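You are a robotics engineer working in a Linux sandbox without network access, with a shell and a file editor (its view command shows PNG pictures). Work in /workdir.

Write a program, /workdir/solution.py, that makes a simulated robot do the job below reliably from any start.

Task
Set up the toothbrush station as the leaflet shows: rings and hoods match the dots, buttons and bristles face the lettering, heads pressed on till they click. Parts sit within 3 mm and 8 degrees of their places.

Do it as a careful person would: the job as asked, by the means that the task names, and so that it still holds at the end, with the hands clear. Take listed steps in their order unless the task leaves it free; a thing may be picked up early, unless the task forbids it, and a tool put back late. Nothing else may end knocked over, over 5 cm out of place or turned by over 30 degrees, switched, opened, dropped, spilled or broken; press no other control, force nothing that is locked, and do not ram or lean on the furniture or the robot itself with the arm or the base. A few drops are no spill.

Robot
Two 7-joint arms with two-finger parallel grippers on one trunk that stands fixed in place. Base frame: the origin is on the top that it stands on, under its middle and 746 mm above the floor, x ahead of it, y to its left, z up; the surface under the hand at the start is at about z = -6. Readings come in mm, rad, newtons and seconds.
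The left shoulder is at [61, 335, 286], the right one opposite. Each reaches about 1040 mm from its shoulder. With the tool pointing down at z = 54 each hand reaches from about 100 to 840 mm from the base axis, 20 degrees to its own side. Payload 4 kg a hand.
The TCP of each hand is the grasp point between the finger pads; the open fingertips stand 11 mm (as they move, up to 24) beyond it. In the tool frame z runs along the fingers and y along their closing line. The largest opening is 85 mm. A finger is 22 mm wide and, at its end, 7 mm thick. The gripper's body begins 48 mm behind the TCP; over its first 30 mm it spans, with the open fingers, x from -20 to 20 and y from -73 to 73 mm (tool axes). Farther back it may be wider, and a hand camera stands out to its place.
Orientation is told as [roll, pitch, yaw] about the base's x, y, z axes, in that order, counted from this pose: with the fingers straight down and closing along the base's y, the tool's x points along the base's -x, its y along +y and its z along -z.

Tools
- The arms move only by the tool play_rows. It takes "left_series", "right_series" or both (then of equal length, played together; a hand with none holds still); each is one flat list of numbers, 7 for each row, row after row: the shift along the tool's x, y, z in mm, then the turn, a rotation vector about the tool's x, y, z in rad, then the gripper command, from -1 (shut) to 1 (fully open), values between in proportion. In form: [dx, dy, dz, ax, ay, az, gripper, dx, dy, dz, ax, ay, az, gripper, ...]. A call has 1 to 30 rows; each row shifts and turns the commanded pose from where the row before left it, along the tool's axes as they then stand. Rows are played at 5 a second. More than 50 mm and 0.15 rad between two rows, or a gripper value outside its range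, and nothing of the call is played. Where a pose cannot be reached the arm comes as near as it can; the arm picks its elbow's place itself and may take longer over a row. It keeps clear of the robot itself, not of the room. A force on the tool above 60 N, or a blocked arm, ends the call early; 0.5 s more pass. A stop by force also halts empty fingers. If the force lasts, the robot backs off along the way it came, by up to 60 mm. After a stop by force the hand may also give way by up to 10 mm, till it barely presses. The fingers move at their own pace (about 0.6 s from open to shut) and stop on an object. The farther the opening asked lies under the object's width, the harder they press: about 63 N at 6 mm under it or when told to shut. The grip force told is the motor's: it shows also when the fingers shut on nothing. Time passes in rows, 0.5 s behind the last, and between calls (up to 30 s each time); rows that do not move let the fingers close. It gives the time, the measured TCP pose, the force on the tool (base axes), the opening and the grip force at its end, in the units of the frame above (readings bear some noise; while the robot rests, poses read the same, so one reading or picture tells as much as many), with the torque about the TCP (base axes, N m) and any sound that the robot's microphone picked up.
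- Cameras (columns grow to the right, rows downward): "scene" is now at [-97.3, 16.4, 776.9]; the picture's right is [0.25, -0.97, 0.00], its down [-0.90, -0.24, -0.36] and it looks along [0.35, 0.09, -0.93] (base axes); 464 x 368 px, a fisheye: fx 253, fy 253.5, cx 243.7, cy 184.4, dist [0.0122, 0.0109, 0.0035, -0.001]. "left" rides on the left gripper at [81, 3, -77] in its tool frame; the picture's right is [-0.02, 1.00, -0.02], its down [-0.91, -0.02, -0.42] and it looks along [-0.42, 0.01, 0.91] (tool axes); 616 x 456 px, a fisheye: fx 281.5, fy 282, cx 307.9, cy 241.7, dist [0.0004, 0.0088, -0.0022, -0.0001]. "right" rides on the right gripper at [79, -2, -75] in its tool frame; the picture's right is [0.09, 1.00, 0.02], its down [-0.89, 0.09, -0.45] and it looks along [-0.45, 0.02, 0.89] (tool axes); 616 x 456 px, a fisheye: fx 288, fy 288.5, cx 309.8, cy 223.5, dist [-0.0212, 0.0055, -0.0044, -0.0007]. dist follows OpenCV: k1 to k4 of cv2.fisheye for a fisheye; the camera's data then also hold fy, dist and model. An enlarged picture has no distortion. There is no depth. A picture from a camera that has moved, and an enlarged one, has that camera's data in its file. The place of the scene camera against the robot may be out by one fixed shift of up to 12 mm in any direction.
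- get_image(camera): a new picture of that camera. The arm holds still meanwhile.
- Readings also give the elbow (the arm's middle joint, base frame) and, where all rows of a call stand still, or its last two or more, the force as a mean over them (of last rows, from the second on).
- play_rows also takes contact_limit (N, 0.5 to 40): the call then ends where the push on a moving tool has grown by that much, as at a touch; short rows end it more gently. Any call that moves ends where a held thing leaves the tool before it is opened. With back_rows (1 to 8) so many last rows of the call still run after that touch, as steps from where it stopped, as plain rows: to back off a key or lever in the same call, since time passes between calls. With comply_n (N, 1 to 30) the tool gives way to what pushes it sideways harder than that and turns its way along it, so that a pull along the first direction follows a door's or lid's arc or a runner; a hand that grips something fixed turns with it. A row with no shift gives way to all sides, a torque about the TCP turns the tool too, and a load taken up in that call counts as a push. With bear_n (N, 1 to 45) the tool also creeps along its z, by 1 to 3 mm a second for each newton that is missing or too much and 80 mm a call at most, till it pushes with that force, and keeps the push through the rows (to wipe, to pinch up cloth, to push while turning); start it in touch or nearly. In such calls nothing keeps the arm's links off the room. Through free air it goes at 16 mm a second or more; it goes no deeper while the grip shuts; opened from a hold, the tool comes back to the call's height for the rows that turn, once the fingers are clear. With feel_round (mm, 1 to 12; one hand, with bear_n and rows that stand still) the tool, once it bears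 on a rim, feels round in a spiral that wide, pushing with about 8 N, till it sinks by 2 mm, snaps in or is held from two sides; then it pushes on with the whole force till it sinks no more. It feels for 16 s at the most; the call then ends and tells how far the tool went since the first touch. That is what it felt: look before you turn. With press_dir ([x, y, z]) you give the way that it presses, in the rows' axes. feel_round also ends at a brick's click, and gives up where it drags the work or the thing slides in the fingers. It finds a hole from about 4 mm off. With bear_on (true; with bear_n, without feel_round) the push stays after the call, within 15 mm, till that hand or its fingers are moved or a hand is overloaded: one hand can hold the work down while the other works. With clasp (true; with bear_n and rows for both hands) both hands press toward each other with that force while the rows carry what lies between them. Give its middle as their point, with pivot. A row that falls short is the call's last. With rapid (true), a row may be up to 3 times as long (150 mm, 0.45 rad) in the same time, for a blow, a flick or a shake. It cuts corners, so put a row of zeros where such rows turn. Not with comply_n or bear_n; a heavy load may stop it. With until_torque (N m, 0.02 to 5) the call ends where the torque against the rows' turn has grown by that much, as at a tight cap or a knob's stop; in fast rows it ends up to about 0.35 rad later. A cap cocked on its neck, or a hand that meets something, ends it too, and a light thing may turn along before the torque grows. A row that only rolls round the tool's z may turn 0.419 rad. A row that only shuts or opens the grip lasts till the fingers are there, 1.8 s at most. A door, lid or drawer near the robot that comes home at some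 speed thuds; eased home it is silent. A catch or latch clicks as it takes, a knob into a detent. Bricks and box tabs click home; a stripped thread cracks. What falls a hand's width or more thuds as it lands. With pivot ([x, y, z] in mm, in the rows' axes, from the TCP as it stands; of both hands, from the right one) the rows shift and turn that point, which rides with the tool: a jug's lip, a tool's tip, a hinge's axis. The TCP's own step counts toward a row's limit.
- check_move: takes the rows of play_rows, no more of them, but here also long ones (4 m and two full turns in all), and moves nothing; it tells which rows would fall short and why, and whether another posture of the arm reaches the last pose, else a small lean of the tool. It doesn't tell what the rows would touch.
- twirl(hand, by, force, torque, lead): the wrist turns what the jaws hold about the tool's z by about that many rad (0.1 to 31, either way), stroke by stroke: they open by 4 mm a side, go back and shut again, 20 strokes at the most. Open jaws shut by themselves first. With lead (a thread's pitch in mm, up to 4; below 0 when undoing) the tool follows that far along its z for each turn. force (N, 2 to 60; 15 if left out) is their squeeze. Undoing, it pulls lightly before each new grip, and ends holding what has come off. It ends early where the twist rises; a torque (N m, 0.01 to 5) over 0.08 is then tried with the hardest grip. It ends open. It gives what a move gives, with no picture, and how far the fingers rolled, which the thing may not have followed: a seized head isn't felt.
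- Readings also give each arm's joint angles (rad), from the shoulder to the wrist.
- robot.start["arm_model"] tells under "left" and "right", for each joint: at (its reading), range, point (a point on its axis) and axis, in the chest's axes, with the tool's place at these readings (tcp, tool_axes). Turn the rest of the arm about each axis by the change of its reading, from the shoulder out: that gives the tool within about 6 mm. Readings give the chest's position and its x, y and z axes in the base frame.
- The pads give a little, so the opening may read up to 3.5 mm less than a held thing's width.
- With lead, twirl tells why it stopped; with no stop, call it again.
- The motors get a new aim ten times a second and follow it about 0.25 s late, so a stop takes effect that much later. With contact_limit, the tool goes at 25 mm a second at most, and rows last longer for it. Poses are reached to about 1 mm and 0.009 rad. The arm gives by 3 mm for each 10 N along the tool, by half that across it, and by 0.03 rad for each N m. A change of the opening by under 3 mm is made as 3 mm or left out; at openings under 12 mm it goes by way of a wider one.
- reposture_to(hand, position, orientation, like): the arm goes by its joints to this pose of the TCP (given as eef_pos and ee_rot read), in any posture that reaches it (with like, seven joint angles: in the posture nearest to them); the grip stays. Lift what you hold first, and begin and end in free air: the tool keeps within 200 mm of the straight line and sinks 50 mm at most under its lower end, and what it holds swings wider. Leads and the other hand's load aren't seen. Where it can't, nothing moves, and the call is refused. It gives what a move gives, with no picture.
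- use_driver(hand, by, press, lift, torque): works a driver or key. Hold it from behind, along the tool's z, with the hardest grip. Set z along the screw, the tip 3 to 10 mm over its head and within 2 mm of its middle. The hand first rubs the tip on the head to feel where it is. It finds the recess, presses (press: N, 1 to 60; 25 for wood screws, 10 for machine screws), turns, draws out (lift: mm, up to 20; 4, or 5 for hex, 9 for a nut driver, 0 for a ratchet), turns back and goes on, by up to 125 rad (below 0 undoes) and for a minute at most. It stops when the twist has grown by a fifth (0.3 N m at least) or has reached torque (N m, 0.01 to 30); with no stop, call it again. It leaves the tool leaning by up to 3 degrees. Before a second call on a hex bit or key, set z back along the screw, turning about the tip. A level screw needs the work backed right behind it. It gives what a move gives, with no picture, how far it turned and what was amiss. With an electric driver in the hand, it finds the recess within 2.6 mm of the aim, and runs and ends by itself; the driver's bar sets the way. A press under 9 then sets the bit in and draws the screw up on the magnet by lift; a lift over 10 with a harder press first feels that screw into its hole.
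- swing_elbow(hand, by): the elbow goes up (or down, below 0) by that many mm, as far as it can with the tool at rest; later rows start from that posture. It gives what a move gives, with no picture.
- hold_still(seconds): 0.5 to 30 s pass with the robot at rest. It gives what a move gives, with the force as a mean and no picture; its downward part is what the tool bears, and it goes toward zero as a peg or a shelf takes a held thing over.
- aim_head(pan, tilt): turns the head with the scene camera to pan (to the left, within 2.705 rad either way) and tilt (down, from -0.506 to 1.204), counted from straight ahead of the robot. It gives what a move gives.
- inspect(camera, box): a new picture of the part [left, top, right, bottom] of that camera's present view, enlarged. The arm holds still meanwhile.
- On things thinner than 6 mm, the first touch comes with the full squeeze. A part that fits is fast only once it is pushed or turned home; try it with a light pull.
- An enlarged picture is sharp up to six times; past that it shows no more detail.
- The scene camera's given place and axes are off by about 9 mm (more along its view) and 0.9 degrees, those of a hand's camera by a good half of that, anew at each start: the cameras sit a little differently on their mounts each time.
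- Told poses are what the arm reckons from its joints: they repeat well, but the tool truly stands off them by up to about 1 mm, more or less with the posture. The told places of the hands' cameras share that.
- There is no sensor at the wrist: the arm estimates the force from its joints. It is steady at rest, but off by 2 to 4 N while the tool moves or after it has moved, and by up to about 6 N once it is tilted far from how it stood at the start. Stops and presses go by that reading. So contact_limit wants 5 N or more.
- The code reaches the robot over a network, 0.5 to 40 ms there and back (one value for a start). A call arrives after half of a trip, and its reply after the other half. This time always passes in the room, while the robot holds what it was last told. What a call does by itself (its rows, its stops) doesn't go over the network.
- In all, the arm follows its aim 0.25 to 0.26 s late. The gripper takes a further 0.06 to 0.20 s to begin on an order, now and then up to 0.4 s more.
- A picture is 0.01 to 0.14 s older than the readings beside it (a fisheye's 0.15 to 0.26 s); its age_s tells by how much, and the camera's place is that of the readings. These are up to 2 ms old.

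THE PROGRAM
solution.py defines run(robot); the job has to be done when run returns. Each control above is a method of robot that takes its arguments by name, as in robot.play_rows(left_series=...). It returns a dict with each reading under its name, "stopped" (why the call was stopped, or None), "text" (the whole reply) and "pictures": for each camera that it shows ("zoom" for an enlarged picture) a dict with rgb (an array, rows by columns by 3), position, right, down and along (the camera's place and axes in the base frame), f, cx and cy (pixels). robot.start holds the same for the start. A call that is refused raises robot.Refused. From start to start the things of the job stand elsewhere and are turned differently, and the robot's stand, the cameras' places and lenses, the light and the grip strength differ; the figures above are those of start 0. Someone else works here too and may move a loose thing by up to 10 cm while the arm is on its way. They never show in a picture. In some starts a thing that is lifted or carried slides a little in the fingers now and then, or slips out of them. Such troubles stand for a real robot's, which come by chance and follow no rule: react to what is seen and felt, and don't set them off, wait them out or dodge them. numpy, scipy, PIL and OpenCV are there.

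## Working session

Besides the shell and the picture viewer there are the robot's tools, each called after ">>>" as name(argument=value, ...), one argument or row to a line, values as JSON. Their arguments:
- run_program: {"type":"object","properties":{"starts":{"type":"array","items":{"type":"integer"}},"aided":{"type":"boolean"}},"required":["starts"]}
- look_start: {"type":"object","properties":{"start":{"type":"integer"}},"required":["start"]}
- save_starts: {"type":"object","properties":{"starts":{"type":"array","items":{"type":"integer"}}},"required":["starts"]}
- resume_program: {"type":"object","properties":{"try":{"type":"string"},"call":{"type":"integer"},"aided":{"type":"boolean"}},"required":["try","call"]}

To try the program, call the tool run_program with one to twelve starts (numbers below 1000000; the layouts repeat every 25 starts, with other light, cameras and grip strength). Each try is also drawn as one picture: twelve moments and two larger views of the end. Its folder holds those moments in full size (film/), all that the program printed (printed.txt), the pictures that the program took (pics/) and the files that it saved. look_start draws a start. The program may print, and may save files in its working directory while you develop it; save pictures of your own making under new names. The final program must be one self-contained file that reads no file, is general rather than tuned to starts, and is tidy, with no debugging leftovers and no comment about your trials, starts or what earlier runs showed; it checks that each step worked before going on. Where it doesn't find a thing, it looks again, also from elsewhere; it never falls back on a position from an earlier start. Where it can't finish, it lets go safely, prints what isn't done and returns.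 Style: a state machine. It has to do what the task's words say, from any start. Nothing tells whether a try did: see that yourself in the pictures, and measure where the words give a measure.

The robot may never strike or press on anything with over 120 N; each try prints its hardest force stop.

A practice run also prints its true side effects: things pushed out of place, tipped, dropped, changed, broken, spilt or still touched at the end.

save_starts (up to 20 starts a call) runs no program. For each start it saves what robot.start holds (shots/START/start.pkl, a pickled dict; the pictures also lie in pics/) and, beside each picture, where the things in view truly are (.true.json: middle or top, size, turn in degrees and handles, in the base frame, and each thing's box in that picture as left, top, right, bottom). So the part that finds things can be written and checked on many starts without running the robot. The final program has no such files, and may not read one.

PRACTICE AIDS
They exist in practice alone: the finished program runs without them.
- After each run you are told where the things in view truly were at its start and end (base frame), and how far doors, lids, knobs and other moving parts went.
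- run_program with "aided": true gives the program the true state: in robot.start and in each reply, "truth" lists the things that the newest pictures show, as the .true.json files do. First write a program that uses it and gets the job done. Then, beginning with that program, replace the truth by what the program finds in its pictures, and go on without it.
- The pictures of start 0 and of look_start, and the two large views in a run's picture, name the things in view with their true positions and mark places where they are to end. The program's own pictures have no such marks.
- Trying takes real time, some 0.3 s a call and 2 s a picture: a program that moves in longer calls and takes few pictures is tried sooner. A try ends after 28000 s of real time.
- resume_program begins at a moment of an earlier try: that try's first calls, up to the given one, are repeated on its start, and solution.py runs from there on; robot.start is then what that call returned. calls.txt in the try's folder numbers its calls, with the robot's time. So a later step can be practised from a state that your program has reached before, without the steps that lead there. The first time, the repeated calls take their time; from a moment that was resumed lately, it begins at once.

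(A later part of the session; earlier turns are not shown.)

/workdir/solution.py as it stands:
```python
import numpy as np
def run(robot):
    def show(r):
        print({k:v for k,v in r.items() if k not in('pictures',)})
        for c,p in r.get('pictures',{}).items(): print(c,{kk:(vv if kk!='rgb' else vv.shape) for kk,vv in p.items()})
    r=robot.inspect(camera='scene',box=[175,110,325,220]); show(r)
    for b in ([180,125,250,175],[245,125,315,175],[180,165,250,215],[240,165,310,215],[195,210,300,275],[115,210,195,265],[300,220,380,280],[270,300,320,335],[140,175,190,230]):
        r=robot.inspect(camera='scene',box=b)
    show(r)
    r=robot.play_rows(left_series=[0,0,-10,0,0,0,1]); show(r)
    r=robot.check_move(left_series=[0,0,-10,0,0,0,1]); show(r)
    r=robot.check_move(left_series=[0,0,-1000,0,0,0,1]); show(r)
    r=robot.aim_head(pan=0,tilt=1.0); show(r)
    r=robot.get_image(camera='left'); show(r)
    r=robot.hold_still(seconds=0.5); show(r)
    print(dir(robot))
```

View /workdir/runs/002_start3/film.png

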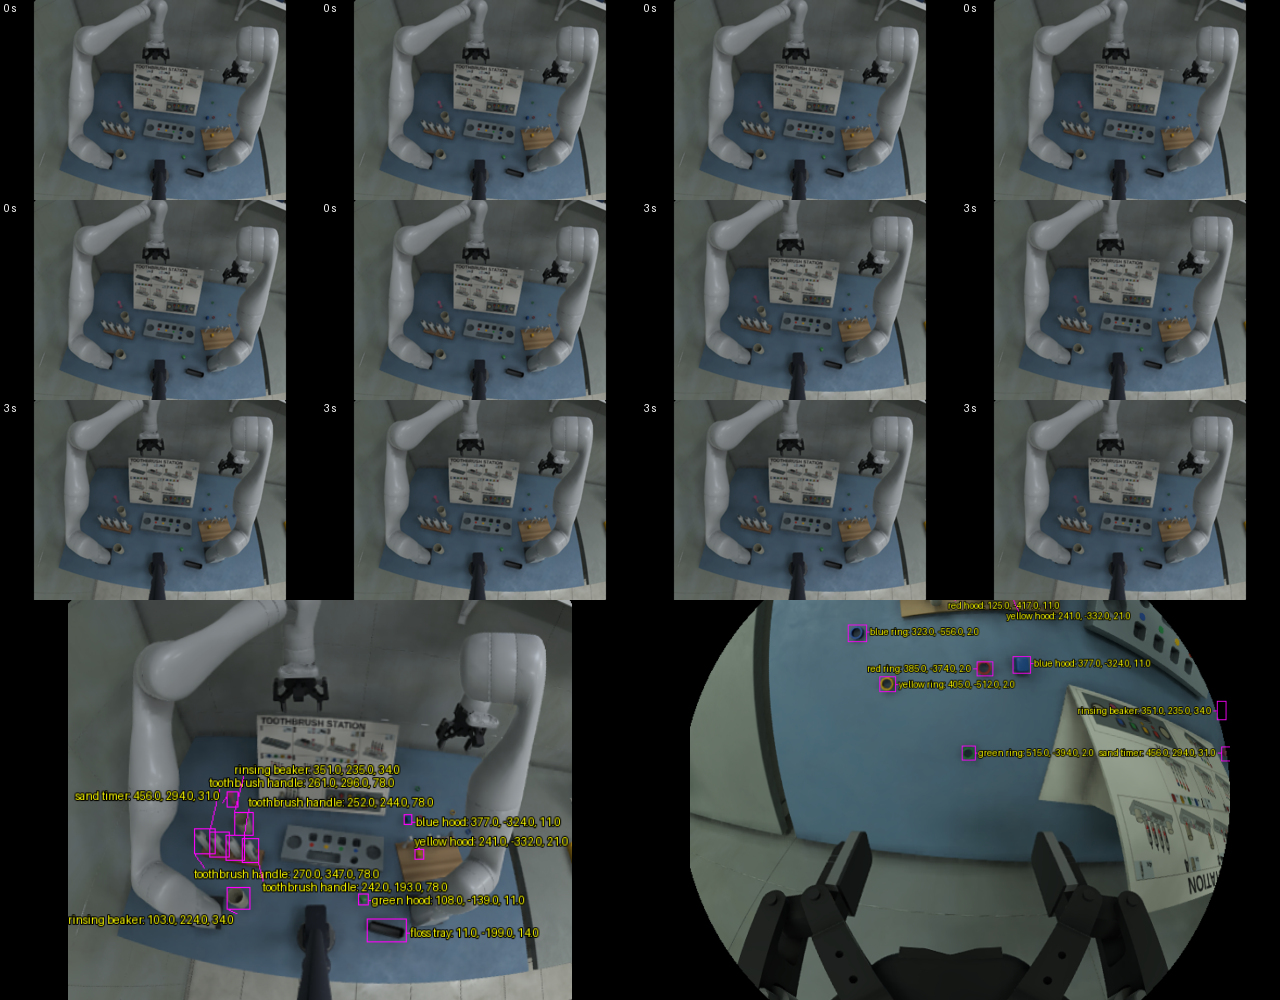

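```bash
cd /workdir && cat > mont.py <<'EOF'
import sys
from PIL import Image
def mont(out, cols, files, scale=1.0):
    ims=[Image.open(f).convert('RGB') for f in files]
    ims=[i.resize((int(i.width*scale),int(i.height*scale)),Image.LANCZOS) for i in ims]
    W=max(i.width for i in ims);H=max(i.height for i in ims)
    rows=(len(ims)+cols-1)//cols
    m=Image.new('RGB',(W*cols,H*rows))
    for k,i in enumerate(ims): m.paste(i,(W*(k%cols),H*(k//cols)))
    m.save(out)
if __name__=='__main__':
    mont(sys.argv[1],int(sys.argv[2]),sys.argv[4:],float(sys.argv[3]))
EOF
P=runs/002_start3/pics; python3 mont.py pics/a.png 2 1.6 $P/002_zoom.png $P/003_zoom.png $P/004_zoom.png $P/005_zoom.png; python3 mont.py pics/b.png 3 1.1 $P/001_zoom.png $P/006_zoom.png $P/007_zoom.png $P/008_zoom.png $P/009_zoom.png $P/010_zoom.png
```

```text
(no output)
```

View /workdir/pics/a.png

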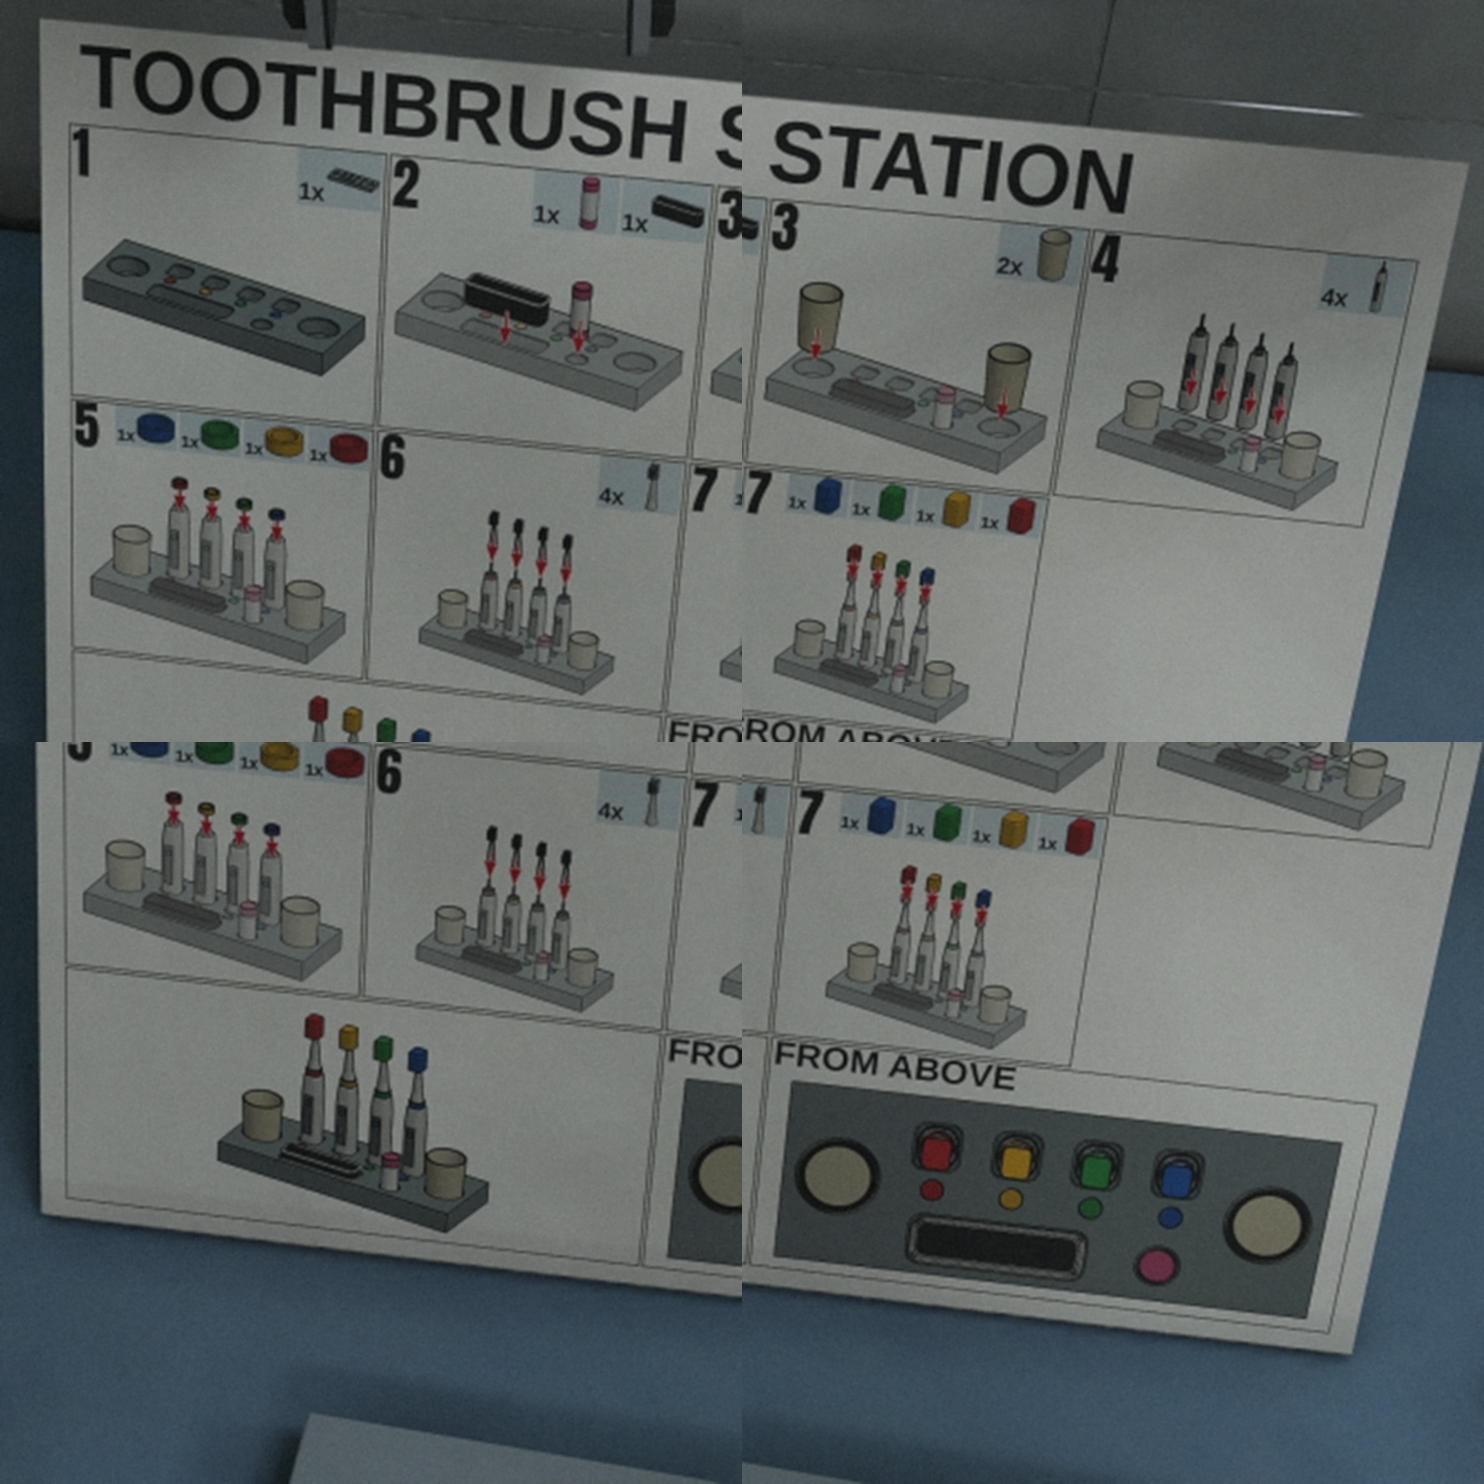

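View /workdir/pics/b.png

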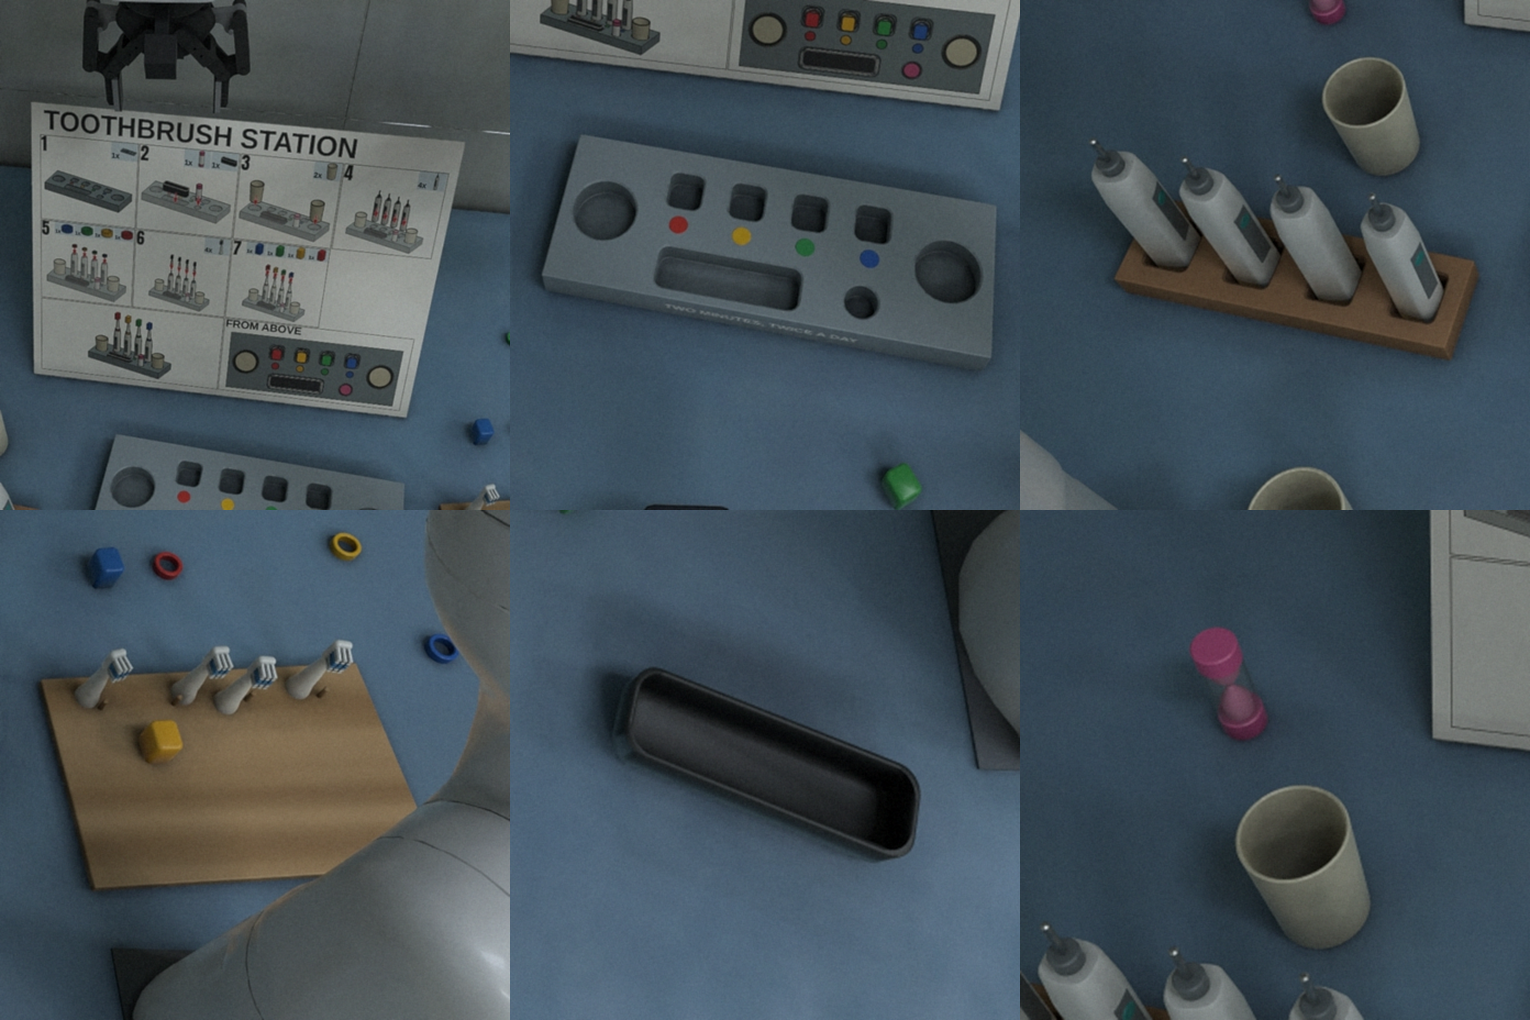

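```bash
cd /workdir && python3 -c "
import json,pickle
for i in range(10):
    s=pickle.load(open(f'shots/{i}/start.pkl','rb'))
    print('start',i,s['left_eef_pos'],s['right_eef_pos'],s['left_joint angles'],s['right_joint angles'],s['head pan, tilt'],s['chest position'])
    seen=set()
    for c in ['scene','left','right']:
        for t in json.load(open(f'shots/{i}/pics/000_{c}.true.json'))['things']:
            k=(t['name'],tuple(t.get('centre',t.get('top',[]))))
            if k in seen: continue
            seen.add(k)
            ex={kk:v for kk,v in t.items() if kk not in('name','centre','size','yaw','tilt','foot_top_z','box')}
            print('  ',t['name'].split()[0][:3],t['name'].split()[-1],[int(v) for v in t['centre']],[int(v) for v in t['size']] if 'tray' in t['name'] or 'timer' in t['name'] else '',int(t['yaw']),'TILT %s'%t['tilt'] if t['tilt'] else '',ex or '',end=';')
    print()
"
```

```text
start 0 [448.0, 103.3, 325.3] [464.8, -282.3, 249.2] [0.241, 0.368, -0.426, 1.379, 0.15, 1.426, 2.48] [-0.709, 0.709, -1.428, 1.679, 0.714, 1.395, 2.316] [0.257, 1.201] [0.2, 0.1, 285.8]
   too handle [209, 358, 83]  -160  ;   red ring [340, -335, 9]  -38  ;   red hood [236, -459, 9]  20  ;   too handle [197, 301, 83]  -134  ;   yel ring [325, -243, -1]  -124  ;   yel hood [392, -116, 9]  -3  ;   too handle [185, 245, 83]  80  ;   gre ring [553, -370, -1]  92  ;   gre hood [377, -485, 19]  141  ;   too handle [173, 189, 83]  46  ;   blu ring [174, -69, -1]  -101  ;   blu hood [148, -384, 9]  66  ;   rin beaker [390, 494, 35]  147  ;   rin beaker [364, 268, 35]  -56  ;   flo tray [20, -139, 12] [113, 33, 35] 104  ;   san timer [437, 9, 31] [25, 25, 74] -126  ;
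start 1 [452.9, 77.0, 327.7] [524.5, -478.9, 284.8] [0.36, 0.401, -0.326, 1.309, 0.126, 1.452, 2.464] [0.211, 0.538, 0.887, 1.379, -0.414, 1.415, -2.473] [-0.632, 1.201] [0.1, 0.0, 285.7]
   too handle [320, 260, 85]  82  ;   red ring [362, -560, 2]  -165  ;   red hood [388, -364, 12]  164  ;   too handle [312, 204, 85]  28  ;   yel hood [151, -524, 23]  -131  ;   too handle [305, 148, 85]  -5  ;   gre ring [56, -476, 2]  131  ;   gre hood [389, -228, 12]  -145  ;   too handle [297, 92, 85]  82  ;   blu ring [394, -425, 2]  -150  ;   blu hood [199, -358, 12]  49  ;   rin beaker [437, 271, 37]  -148  ;   rin beaker [390, 73, 37]  -105  ;   flo tray [409, -485, 15] [111, 32, 34] -158  ;   san timer [411, 176, 34] [24, 24, 72] -159  ;   bru head [277, -417, 47]  -78  ;
start 2 [375.3, 25.4, 275.6] [488.5, -477.0, 317.3] [0.756, 0.339, -0.012, 1.548, 0.003, 1.255, 2.372] [0.243, 0.426, 0.892, 1.421, -0.33, 1.449, -2.496] [-0.23, 1.201] [0.1, -0.1, 285.7]
   too handle [304, 289, 74]  81  ;   red ring [331, -489, -6]  -156  ;   red hood [204, -540, 4]  17  ;   too handle [293, 236, 74]  137  ;   yel ring [411, -443, -6]  136  ;   yel hood [74, -473, 4]  -148  ;   too handle [282, 183, 74]  -90  ;   gre ring [195, -445, 4]  46  ;   gre hood [188, -486, 14]  91  ;   too handle [271, 130, 74]  -153  ;   blu ring [361, -181, -6]  -76  ;   blu hood [356, -272, 4]  -108  ;   rin beaker [431, 212, 28]  45  ;   rin beaker [402, 94, 28]  86  ;   flo tray [334, -402, 7] [107, 31, 33] -109  ;   san timer [115, 122, 25] [23, 23, 70] 36  ;
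start 3 [542.4, 34.7, 333.2] [468.9, -418.1, 280.5] [0.422, 0.663, -0.304, 0.857, 0.185, 1.642, 2.491] [0.55, 0.429, 1.121, 1.628, -0.396, 1.335, -2.513] [0.04, 0.955] [0.1, 0.0, 285.9]
   too handle [270, 347, 78]  2  ;   red ring [385, -374, 2]  -33  ;   red hood [125, -417, 11]  -162  ;   too handle [261, 296, 78]  -14  ;   yel ring [405, -512, 2]  -131  ;   yel hood [241, -332, 21]  -86  ;   too handle [252, 244, 78]  -177  ;   gre ring [515, -394, 2]  11  ;   gre hood [108, -139, 11]  119  ;   too handle [242, 193, 78]  -19  ;   blu ring [323, -556, 2]  160  ;   blu hood [377, -324, 11]  -83  ;   rin beaker [103, 224, 34]  131  ;   rin beaker [351, 235, 34]  -23  ;   flo tray [11, -199, 14] [102, 30, 32] -109  ;   san timer [456, 294, 31] [22, 22, 67] -102  ;
start 4 [435.1, 149.2, 273.4] [473.0, -268.3, 267.1] [-0.031, 0.365, -0.665, 1.607, 0.234, 1.251, 2.466] [-0.649, 0.668, -1.374, 1.607, 0.661, 1.419, 2.353] [0.33, 1.201] [0.1, -0.2, 285.9]
   too handle [98, 222, 77]  8  ;   red ring [336, -242, 9]  -92  ;   red hood [238, -189, 9]  84  ;   too handle [106, 169, 77]  79  ;   yel ring [551, -448, -1]  106  ;   yel hood [291, -500, 9]  144  ;   too handle [115, 116, 77]  109  ;   gre ring [605, -335, -1]  -129  ;   gre hood [204, -11, 9]  -19  ;   too handle [123, 63, 78]  -49  ;   blu ring [200, -365, -1]  138  ;   blu hood [385, -507, 9]  37  ;   rin beaker [205, 350, 32]  -82  ;   rin beaker [298, 319, 32]  3  ;   flo tray [508, -284, 11] [105, 31, 32] -12  ;   san timer [418, -61, 29] [23, 23, 69] -75  ;
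start 5 [424.9, 177.4, 310.9] [439.8, -134.6, 279.5] [-0.339, 0.377, -1.033, 1.576, 0.328, 1.375, 2.409] [-0.01, 0.391, -0.695, 1.559, 0.257, 1.285, 2.423] [-0.353, 1.04] [-0.2, 0.1, 285.8]
   too handle [261, 445, 76]  113  ;   red ring [430, -172, -1]  175  ;   red hood [301, -441, 18]  -30  ;   too handle [268, 393, 76]  128  ;   yel ring [303, -228, 8]  -179  ;   yel hood [212, -359, 8]  -1  ;   too handle [275, 340, 76]  82  ;   gre ring [191, -268, -1]  -49  ;   gre hood [205, -457, 8]  105  ;   too handle [282, 288, 76]  -170  ;   blu ring [377, -227, 8]  -78  ;   blu hood [223, -235, 4]  133 TILT 90 ;   rin beaker [433, 489, 31]  42  ;   rin beaker [338, 422, 31]  -20  ;   flo tray [505, -220, 11] [104, 30, 32] -101  ;   san timer [179, -16, 29] [23, 23, 68] 127  ;
start 6 [376.2, 22.1, 259.9] [474.9, -578.2, 281.8] [0.74, 0.358, -0.044, 1.574, 0.017, 1.21, 2.356] [-0.155, 0.475, 0.62, 1.393, -0.276, 1.361, -2.361] [-0.049, 1.124] [-0.0, -0.1, 285.6]
   too handle [221, 325, 82]  -79  ;   red hood [126, -112, 14]  24  ;   too handle [202, 275, 82]  -103  ;   yel ring [370, -305, 4]  172  ;   yel hood [124, -232, 14]  63  ;   too handle [182, 226, 82]  -119  ;   gre ring [104, -60, 4]  80  ;   gre hood [236, -517, 14]  -2  ;   too handle [163, 176, 82]  12  ;   blu ring [151, -278, 14]  43  ;   blu hood [326, -388, 14]  70  ;   rin beaker [386, 133, 37]  -67  ;   rin beaker [482, 334, 37]  -174  ;   flo tray [386, -81, 16] [104, 30, 32] 95  ;   san timer [393, 218, 34] [23, 23, 68] -68  ;   bru head [265, -328, 47]  -80  ;
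start 7 [430.3, 160.8, 309.4] [415.5, -197.1, 343.0] [-0.079, 0.318, -0.688, 1.548, 0.204, 1.351, 2.512] [-0.449, 0.325, -1.096, 1.538, 0.29, 1.456, 2.482] [0.056, 1.033] [-0.0, -0.1, 285.9]
   too handle [207, 356, 77]  -80  ;   red ring [168, -504, -3]  94  ;   red hood [486, -283, 7]  -158  ;   too handle [198, 302, 77]  130  ;   yel ring [364, -180, -3]  23  ;   yel hood [414, -297, 7]  -5  ;   too handle [190, 248, 77]  108  ;   gre ring [319, -581, -3]  -66  ;   gre hood [473, -433, 7]  -84  ;   too handle [181, 194, 77]  -114  ;   blu ring [253, -510, -3]  107  ;   blu hood [170, -377, 7]  -11  ;   rin beaker [342, 362, 31]  -20  ;   rin beaker [385, 283, 31]  -42  ;   flo tray [55, -156, 9] [107, 31, 33] 32  ;   san timer [40, 124, 28] [23, 23, 70] 94  ;
start 8 [540.6, 55.4, 346.2] [486.2, -432.3, 341.9] [0.375, 0.63, -0.33, 0.878, 0.192, 1.66, 2.513] [0.492, 0.452, 1.162, 1.407, -0.412, 1.545, -2.499] [-0.398, 1.019] [0.1, 0.1, 285.8]
   too handle [314, 412, 76]  43  ;   red ring [430, -170, -1]  -17  ;   red hood [153, -220, 9]  -13  ;   too handle [299, 362, 76]  169  ;   yel ring [210, -135, -1]  -17  ;   yel hood [209, -476, 9]  161  ;   too handle [285, 312, 76]  83  ;   gre ring [128, -389, -1]  160  ;   gre hood [389, -491, 9]  -62  ;   too handle [270, 261, 77]  -3  ;   blu ring [214, -337, -1]  73  ;   blu hood [228, -390, 9]  -16  ;   rin beaker [144, 50, 32]  126  ;   rin beaker [419, 311, 32]  -179  ;   flo tray [575, -340, 11] [103, 30, 32] 164  ;   san timer [67, 225, 29] [22, 22, 67] -105  ;
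start 9 [560.7, 345.5, 289.2] [374.7, -30.9, 331.1] [0.543, 0.623, 1.066, 1.319, -0.538, 1.497, -2.667] [0.695, 0.302, -0.086, 1.421, 0.026, 1.421, 2.36] [-0.021, 0.775] [-0.1, -0.0, 285.8]
   too handle [217, 455, 78]  -91  ;   red ring [219, -255, -5]  44  ;   red hood [261, -434, 15]  -108  ;   too handle [231, 400, 78]  76  ;   yel ring [207, -67, -5]  -39  ;   yel hood [403, -425, 15]  171  ;   too handle [244, 345, 78]  -85  ;   gre ring [100, -223, -5]  -64  ;   gre hood [155, -103, 6]  -166  ;   too handle [257, 290, 78]  6  ;   blu ring [401, 49, -5]  167  ;   blu hood [464, -401, 6]  40  ;   rin beaker [384, 377, 30]  -9  ;   rin beaker [381, 302, 30]  152  ;   flo tray [583, -283, 8] [111, 32, 34] 145  ;   san timer [167, -4, 27] [24, 24, 73] 154  ;
```

```bash
mkdir -p /workdir/dev && cd /workdir && cat > dev/base0.py <<'EOF'
import numpy as np, pickle, time
from scipy.spatial.transform import Rotation as Rot
DOWN = np.diag([-1.0, 1.0, -1.0])
def rz(a): return Rot.from_rotvec([0,0,a]).as_matrix()
def ry(a): return Rot.from_rotvec([0,a,0]).as_matrix()
def rx(a): return Rot.from_rotvec([a,0,0]).as_matrix()
def rot_of(rpy): return Rot.from_euler('xyz', rpy).as_matrix() @ DOWN
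def rpy_of(R): return Rot.from_matrix(R @ DOWN).as_euler('xyz')
def toolR(az, tilt=0.0):
    """camera side (tool +x) toward azimuth az; tilt>0 lowers the camera"""
    return rz(az) @ ry(tilt) @ np.diag([1.0,-1.0,-1.0])
def project(cam, P):
    R=np.array([cam['right'],cam['down'],cam['along']])
    Q=(np.atleast_2d(P)-cam['position'])@R.T
    if 'dist' in cam:
        r=np.hypot(Q[:,0],Q[:,1])+1e-12; th=np.arctan2(r,Q[:,2]); k=cam['dist']
        d=th*(1+k[0]*th**2+k[1]*th**4+k[2]*th**6+k[3]*th**8)/r
        return np.c_[cam['f']*Q[:,0]*d+cam['cx'],cam['fy']*Q[:,1]*d+cam['cy']]
    return np.c_[cam['f']*Q[:,0]/Q[:,2]+cam['cx'],cam['f']*Q[:,1]/Q[:,2]+cam['cy']]
class Rig:
    def __init__(s, robot):
        s.robot=robot; s.r=robot.start; s.g={'left':1.0,'right':1.0}; s.n=0; s.log=[]
        s.mount={}; s.lens={}
        pics=dict(robot.start.get('pictures',{}))
        if 'left_eef_pos' not in s.r: s.r=robot.hold_still(seconds=0.5)
        for h in ('left','right'):
            c=pics.get(h) or robot.get_image(camera=h)['pictures'][h]
            p,R=s.pose(h)
            s.mount[h]=(R.T@(c['position']-p), R.T@np.array([c['right'],c['down'],c['along']]).T)
            s.lens[h]={k:c[k] for k in('f','fy','cx','cy','dist')}
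    def pose(s,h): return np.array(s.r[h+'_eef_pos']), rot_of(s.r[h+'_ee_rot'])
    def cam(s,h):
        p,R=s.pose(h); t,M=s.mount[h]; A=R@M
        return dict(s.lens[h],position=p+R@t,right=A[:,0],down=A[:,1],along=A[:,2])
    def say(s,h,tag=''):
        r=s.r
        ex=[l for l in r['text'].split('\n') if not l.startswith(('t:','left_','right_','chest','head pan'))]
        print(tag,'t',r['t'],h,r[h+'_eef_pos'],r[h+'_ee_rot'],'F',r[h+'_ft_force'],'T',r[h+'_ft_torque'],'o',r[h+'_opening'],r[h+'_gripper_force'],'q',r[h+'_joint angles'],r['stopped'],ex)
    def go(s,h,p,R,step=45,turn=0.14,still=0,**kw):
        p0,R0=s.pose(h); p=np.array(p,float)
        w=Rot.from_matrix(R0.T@R).as_rotvec()
        n=max(1,int(np.ceil(max(np.linalg.norm(p-p0)/step,np.linalg.norm(w)/turn))))
        rows=[]
        for i in range(n):
            Ri=R0@Rot.from_rotvec(w*i/n).as_matrix()
            rows.append(list(Ri.T@(p-p0)/n)+list(w/n)+[s.g[h]])
        rows+=[[0]*6+[s.g[h]]]*still
        for i in range(0,len(rows),30):
            s.r=s.robot.play_rows(**{h+'_series':[float(v) for r in rows[i:i+30] for v in r]},**kw)
            if s.r['stopped']: break
        s.say(h,'go %s'%np.round(p,1))
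    def grip(s,h,w,n=1):
        s.g[h]=float(np.clip(w/42.5-1,-1,1))
        s.r=s.robot.play_rows(**{h+'_series':([0]*6+[s.g[h]])*n}); s.say(h,'grip %s'%w)
    def repost(s,h,p,R,like=None):
        kw={} if like is None else {'like':[float(v) for v in like]}
        try:
            s.r=s.robot.reposture_to(hand=h,position=[float(v) for v in p],orientation=[float(v) for v in rpy_of(R)],**kw); s.say(h,'repost %s'%np.round(p,1)); return True
        except s.robot.Refused as e:
            print('refused',e); return False
    def save(s,r,key,tag,h):
        c=r['pictures'][key]; s.n+=1
        pickle.dump(dict(cam=c,hand=h,read={k:v for k,v in s.r.items() if k not in('pictures','truth')},truth=r.get('truth'),tag=tag),open('v%03d_%s.pkl'%(s.n,tag),'wb'))
        return c
    def zoom(s,h,P,rad,tag='z'):
        c=s.cam(h); P=np.array(P,float)
        u=project(c,P)[0]; half=max(30,c['f']*rad/np.linalg.norm(P-c['position']))
        u=np.clip(u,[half,half],[616-half,456-half])
        box=[float(v) for v in(u[0]-half,u[1]-half,u[0]+half,u[1]+half)]
        t=time.time()
        r=s.robot.inspect(camera=h,box=box)
        print('zoom',tag,np.round(box),r['text'][:12],r['pictures']['zoom']['rgb'].shape,round(time.time()-t,2),[(t['name'],t.get('centre'),t.get('size'),t.get('yaw'),t.get('tilt')) for t in r.get('truth',[]) if 'head' in t['name'] or not any(k in t['name'] for k in('handle','ring','hood','beaker','tray','timer'))])
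        return s.save(r,'zoom',tag,h)
    def image(s,h,tag='i'):
        return s.save(s.robot.get_image(camera=h),h,tag,h)
EOF
cat > dev/e1.py <<'EOF'
def run(robot):
    g=Rig(robot)
    import os; print(os.getcwd(), os.cpu_count())
    t=time.time(); A=np.random.rand(1000,1000); A@A; x=0
    for i in range(2000000): x+=i
    print('cpu',time.time()-t)
    h='right'
    # heads from beyond, camera toward the robot first
    g.go(h,[420,-380,260],toolR(np.pi))
    g.repost(h,[330,-380,260],toolR(0.0))
    g.image(h,'wide')
    g.zoom(h,[290,-380,40],130,'heads')
    g.go(h,[350,-380,130],toolR(0.0,0.5))
    g.image(h,'wide2')
    g.zoom(h,[290,-380,45],60,'heads2')
    g.zoom(h,[290,-310,45],50,'heads3')
    g.go(h,[330,-380,260],toolR(0.0))
    g.go(h,[250,-60,220],toolR(0.0))
    g.image(h,'st')
    g.zoom(h,[270,-50,20],160,'station')
    g.go(h,[230,-60,90],toolR(0.0))
    g.zoom(h,[290,-50,20],50,'station2')
    g.go(h,[400,-300,300],toolR(0.0))
    h='left'
    g.go(h,[420,250,330],toolR(np.pi))
    g.repost(h,[300,260,330],toolR(0.0))
    g.image(h,'wideL')
    g.go(h,[220,270,220],toolR(0.0))
    g.zoom(h,[256,270,140],50,'handletop')
    g.go(h,[340,270,200],toolR(0.0,0.7))
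    g.zoom(h,[261,296,80],90,'handleside')
    g.zoom(h,[261,296,135],30,'handleside2')
    print(robot.get_image(camera='scene')['truth'])
EOF
cat dev/base0.py dev/e1.py > solution.py
```

```text
(no output)
```

>>> run_program(
  starts=[3],
  aided=true,
)

```text
start 3: the program ran to its end; ended at 32 s after 24 calls; force stops 0; side effects: none; picture: runs/003_start3/film.png
truly, at the start (base frame, mm): toothbrush handle middle [270.0, 347.0, 78.0], turned 2.0 degrees; red ring middle [385.0, -374.0, 2.0], turned -33.0 degrees; red hood middle [125.0, -417.0, 11.0], turned -162.0 degrees; toothbrush handle middle [261.0, 296.0, 78.0], turned -14.0 degrees; yellow ring middle [405.0, -512.0, 2.0], turned -131.0 degrees; yellow hood middle [241.0, -332.0, 21.0], turned -86.0 degrees; toothbrush handle middle [252.0, 244.0, 78.0], turned -177.0 degrees; green ring middle [515.0, -394.0, 2.0], turned 11.0 degrees; green hood middle [108.0, -139.0, 11.0], turned 119.0 degrees; toothbrush handle middle [242.0, 193.0, 78.0], turned -19.0 degrees; blue ring middle [323.0, -556.0, 2.0], turned 160.0 degrees; blue hood middle [377.0, -324.0, 11.0], turned -83.0 degrees; rinsing beaker middle [103.0, 224.0, 34.0], turned 131.0 degrees; rinsing beaker middle [351.0, 235.0, 34.0], turned -23.0 degrees; floss tray middle [11.0, -199.0, 14.0], turned -109.0 degrees; sand timer middle [456.0, 294.0, 31.0], turned -102.0 degrees
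truly, at the end (base frame, mm): toothbrush handle middle [270.0, 347.0, 78.0], turned 2.0 degrees; red ring middle [385.0, -374.0, 2.0], turned -33.0 degrees; red hood middle [125.0, -417.0, 11.0], turned -162.0 degrees; toothbrush handle middle [261.0, 296.0, 78.0], turned -14.0 degrees; yellow ring middle [405.0, -512.0, 2.0], turned -131.0 degrees; yellow hood middle [241.0, -332.0, 21.0], turned -86.0 degrees; toothbrush handle middle [252.0, 244.0, 78.0], turned -177.0 degrees; green ring middle [515.0, -394.0, 2.0], turned 11.0 degrees; green hood middle [108.0, -139.0, 11.0], turned 119.0 degrees; toothbrush handle middle [242.0, 193.0, 78.0], turned -19.0 degrees; blue ring middle [323.0, -556.0, 2.0], turned 160.0 degrees; blue hood middle [377.0, -324.0, 11.0], turned -83.0 degrees; rinsing beaker middle [103.0, 224.0, 34.0], turned 131.0 degrees; rinsing beaker middle [351.0, 235.0, 34.0], turned -23.0 degrees; floss tray middle [11.0, -199.0, 14.0], turned -109.0 degrees; sand timer middle [456.0, 294.0, 31.0], turned -102.0 degrees
q [-2.379, -0.99, -1.82, 1.613, -0.52, 1.881, 0.717] None ["left joints allow a turn about the tool's z of: [2.967, -4.014]"]
zoom handleside [213.  90. 425. 303.] 2.52 times;  (616, 616, 3) 0.64 []
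zoom handleside2 [270. 218. 350. 297.] 7.55 times;  (616, 616, 3) 0.48 []
[{'name': 'toothbrush handle', 'centre': [270.0, 347.0, 78.0], 'size': [24.0, 27.0, 150.0], 'yaw': 2.0, 'tilt': 0, 'foot_top_z': [3.0, 153.0]}, {'name': 'red ring', 'centre': [385.0, -374.0, 2.0], 'size': [20.0, 20.0, 8.0], 'yaw': -33.0, 'tilt': 0, 'foot_top_z': [-2.0, 6.0]}, {'name': 'red hood', 'centre': [125.0, -417.0, 11.0], 'size': [18.0, 21.0, 27.0], 'yaw': -162.0, 'tilt': 0, 'foot_top_z': [-2.0, 25.0]}, {'name': 'toothbrush handle', 'centre': [261.0, 296.0, 78.0], 'size': [24.0, 27.0, 150.0], 'yaw': -14.0, 'tilt': 0, 'foot_top_z': [3.0, 153.0]}, {'name': 'yellow ring', 'centre': [405.0, -512.0, 2.0], 'size': [20.0, 20.0, 8.0], 'yaw': -131.0, 'tilt': 0, 'foot_top_z': [-2.0, 6.0]}, {'name': 'yellow hood', 'centre': [241.0, -332.0, 21.0], 'size': [18.0, 21.0, 27.0], 'yaw': -86.0, 'tilt': 0, 'foot_top_z': [7.0, 34.0]}, {'name': 'toothbrush handle', 'centre': [252.0, 244.0, 78.0], 'size': [24.0, 27.0, 150.0], 'yaw': -177.0, 'tilt': 0, 'foot_top_z': [3.0, 153.0]}, {'name': 'green ring', 'centre': [515.0, -394.0, 2.0], 'size': [20.0, 20.0, 8.0], 'yaw': 11.0, 'tilt': 0, 'foot_top_z': [-2.0, 6.0]}, {'name': 'green hood', 'centre': [108.0, -139.0, 11.0], 'size': [18.0, 21.0, 27.0], 'yaw': 119.0, 'tilt': 0, 'foot_top_z': [-2.0, 25.0]}, {'name': 'toothbrush handle', 'centre': [242.0, 193.0, 78.0], 'size': [24.0, 27.0, 150.0], 'yaw': -19.0, 'tilt': 0, 'foot_top_z': [3.0, 153.0]}, {'name': 'blue ring', 'centre': [323.0, -556.0, 2.0], 'size': [20.0, 20.0, 8.0], 'yaw': 160.0, 'tilt': 0, 'foot_top_z': [-2.0, 6.0]}, {'name': 'blue hood', 'centre': [377.0, -324.0, 11.0], 'size': [18.0, 21.0, 27.0], 'yaw': -83.0, 'tilt': 0, 'foot_top_z': [-2.0, 25.0]}, {'name': 'rinsing beaker', 'centre': [103.0, 224.0, 34.0],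 'size': [50.0, 50.0, 73.0], 'yaw': 131.0, 'tilt': 0, 'foot_top_z': [-2.0, 70.0]}, {'name': 'rinsing beaker', 'centre': [351.0, 235.0, 34.0], 'size': [50.0, 50.0, 73.0], 'yaw': -23.0, 'tilt': 0, 'foot_top_z': [-2.0, 70.0]}, {'name': 'floss tray', 'centre': [11.0, -199.0, 14.0], 'size': [102.0, 30.0, 32.0], 'yaw': -109.0, 'tilt': 0, 'foot_top_z': [-2.0, 29.0]}, {'name': 'sand timer', 'centre': [456.0, 294.0, 31.0], 'size': [22.0, 22.0, 67.0], 'yaw': -102.0, 'tilt': 0, 'foot_top_z': [-2.0, 65.0]}]
```

```bash
cd /workdir; R=$(ls -d runs/* | tail -1); ls $R $R/pics; cut -c1-420 $R/printed.txt
```

```text
runs/003_start3:
calls.txt
film
film.png
pics
printed.txt
solution.py
v001_wide.pkl
v002_heads.pkl
v003_wide2.pkl
v004_heads2.pkl
v005_heads3.pkl
v006_st.pkl
v007_station.pkl
v008_station2.pkl
v009_wideL.pkl
v010_handletop.pkl
v011_handleside.pkl
v012_handleside2.pkl

runs/003_start3/pics:
000_left.json
000_left.png
000_right.json
000_right.png
000_scene.json
000_scene.png
004_right.json
004_right.png
005_zoom.json
005_zoom.png
007_right.json
007_right.png
008_zoom.json
008_zoom.png
009_zoom.json
009_zoom.png
013_right.json
013_right.png
014_zoom.json
014_zoom.png
016_zoom.json
016_zoom.png
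022_left.json
022_left.png
024_zoom.json
024_zoom.png
026_zoom.json
026_zoom.png
027_zoom.json
027_zoom.png
028_scene.json
028_scene.png
/workdir/runs/003_start3 2
cpu 0.10293984413146973
go [ 420. -380.  260.] t 1.0 right [418.9, -380.6, 259.6] [0.0, -0.004, -0.002] F [-1.0, 0.2, -0.3] T [0.03, -0.27, 0.16] o 85.2 0.0 q [0.78, 0.302, 1.187, 1.845, -0.302, 1.194, -2.639] None ["right joints allow a turn about the tool's z of: [1.222, -5.934]"]
repost [ 330 -380  260] t 9.8 right [329.9, -379.9, 260.3] [0.003, 0.0, 3.141] F [-0.1, 0.2, 1.7] T [0.08, -0.12, -0.01] o 85.2 0.0 q [0.18, -0.031, 0.354, 2.051, 0.017, 1.121, 0.166] None []
zoom heads [185.  74. 410. 299.] 2.32 times;  (616, 616, 3) 0.63 []
go [ 350. -380.  130.] t 11.3 right [349.5, -379.6, 129.2] [-0.008, -0.499, -3.138] F [0.0, -0.2, 1.1] T [0.08, -0.05, 0.04] o 85.2 0.0 q [0.106, 0.597, 0.332, 1.843, -0.093, 1.223, 0.272] None ["right joints allow a turn about the tool's z of: [4.538, -4.189]"]
zoom heads2 [216. 130. 381. 294.] 3.50 times;  (616, 616, 3) 0.57 [('brush head', [275.0, -294.0, 43.0], [15.0, 19.0, 72.0], -72.0, 0)]
zoom heads3 [141. 147. 271. 277.] 3.98 times;  (616, 616, 3) 0.6 [('brush head', [275.0, -294.0, 43.0], [15.0, 19.0, 72.0], -72.0, 0)]
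go [ 330. -380.  260.] t 12.8 right [330.7, -379.9, 260.5] [0.009, 0.002, 3.142] F [-0.1, 0.8, 0.1] T [-0.12, -0.04, -0.05] o 85.2 0.1 q [0.175, -0.031, 0.344, 2.051, 0.021, 1.119, 0.161] None ["right joints allow a turn about the tool's z of: [3.142, -2.793]"]
go [250. -60. 220.] t 15.1 right [249.4, -58.5, 221.9] [-0.002, -0.002, 3.142] F [-0.4, 1.2, 1.0] T [-0.09, -0.16, -0.03] o 85.2 0.0 q [0.726, 0.171, -0.265, 1.976, 0.051, 1.0, -1.016] None ["right joints allow a turn about the tool's z of: [2.094, -5.411]"]
zoom station [134.   0. 446. 312.] 1.31 times;  (616, 616, 3) 0.6 []
go [230. -60.  90.] t 16.2 right [229.3, -61.1, 88.9] [0.0, -0.004, 3.142] F [-0.2, 0.7, 0.4] T [-0.1, 0.03, 0.01] o 85.2 0.1 q [0.864, 0.414, -0.176, 2.225, 0.136, 0.515, -1.145] None ["right joints allow a turn about the tool's z of: [3.142, -5.411]"]
zoom station2 [182.  24. 369. 211.] 2.47 times;  (616, 616, 3) 0.55 []
go [ 400. -300.  300.] t 18.7 right [399.4, -300.7, 301.0] [-0.003, 0.0, -3.142] F [-0.7, 0.7, 0.6] T [-0.19, -0.23, 0.1] o 85.2 0.0 q [0.119, 0.096, 0.044, 1.778, -0.007, 1.267, -0.073] None ["right joints allow a turn about the tool's z of: [2.967, -3.142]"]
go [420. 250. 330.] t 21.2 left [421.0, 249.3, 330.1] [0.0, 0.0, 0.0] F [-1.3, -0.3, 0.8] T [0.14, -0.19, -0.03] o 85.2 0.2 q [-0.044, 0.162, -0.311, 1.614, 0.051, 1.372, 2.869] None ["left joints allow a turn about the tool's z of: [0.175, -6.109]"]
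repost [300 260 330] t 29.0 left [300.4, 259.5, 330.2] [0.003, 0.002, 3.138] F [-0.2, -0.3, 1.1] T [0.0, -0.09, -0.03] o 85.2 0.1 q [-1.538, -0.628, -0.97, 1.888, -0.51, 1.634, 0.637] None []
go [220. 270. 220.] t 30.3 left [219.3, 270.8, 219.7] [0.0, 0.0, 3.14] F [0.1, -0.2, 0.3] T [-0.09, 0.02, -0.05] o 85.2 0.1 q [-1.4, -0.731, -0.852, 2.34, -0.539, 1.367, 0.817] None ["left joints allow a turn about the tool's z of: [3.142, -2.618]"]
zoom handletop [269. 116. 435. 281.] 3.39 times;  (616, 616, 3) 0.59 []
go [340. 270. 200.] t 32.1 left [340.3, 270.8, 199.5] [-0.011, -0.708, -3.131] F [-1.9, -0.3, -1.2] T [0.03, -0.24, 0.07] o 85.2 0.0 q [-2.379, -0.99, -1.82, 1.613, -0.52, 1.881, 0.717] None ["left joints allow a turn about the tool's z of: [2.967, -4.014]"]
zoom handleside [213.  90. 425. 303.] 2.52 times;  (616, 616, 3) 0.64 []
zoom handleside2 [270. 218. 350. 297.] 7.55 times;  (616, 616, 3) 0.48 []
[{'name': 'toothbrush handle', 'centre': [270.0, 347.0, 78.0], 'size': [24.0, 27.0, 150.0], 'yaw': 2.0, 'tilt': 0, 'foot_top_z': [3.0, 153.0]}, {'name': 'red ring', 'centre': [385.0, -374.0, 2.0], 'size': [20.0, 20.0, 8.0], 'yaw': -33.0, 'tilt': 0, 'foot_top_z': [-2.0, 6.0]}, {'name': 'red hood', 'centre': [125.0, -417.0, 11.0], 'size': [18.0, 21.0, 27.0], 'yaw': -162.0, 'tilt': 0, 'foot_top_z': [-2.0, 25.0]}, {'name
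```

```bash
cd /workdir; P=runs/003_start3/pics; python3 mont.py pics/a.png 3 0.85 $P/007_right.png $P/008_zoom.png $P/009_zoom.png $P/014_zoom.png $P/016_zoom.png $P/024_zoom.png $P/026_zoom.png $P/027_zoom.png $P/028_scene.png
```

```text
(no output)
```

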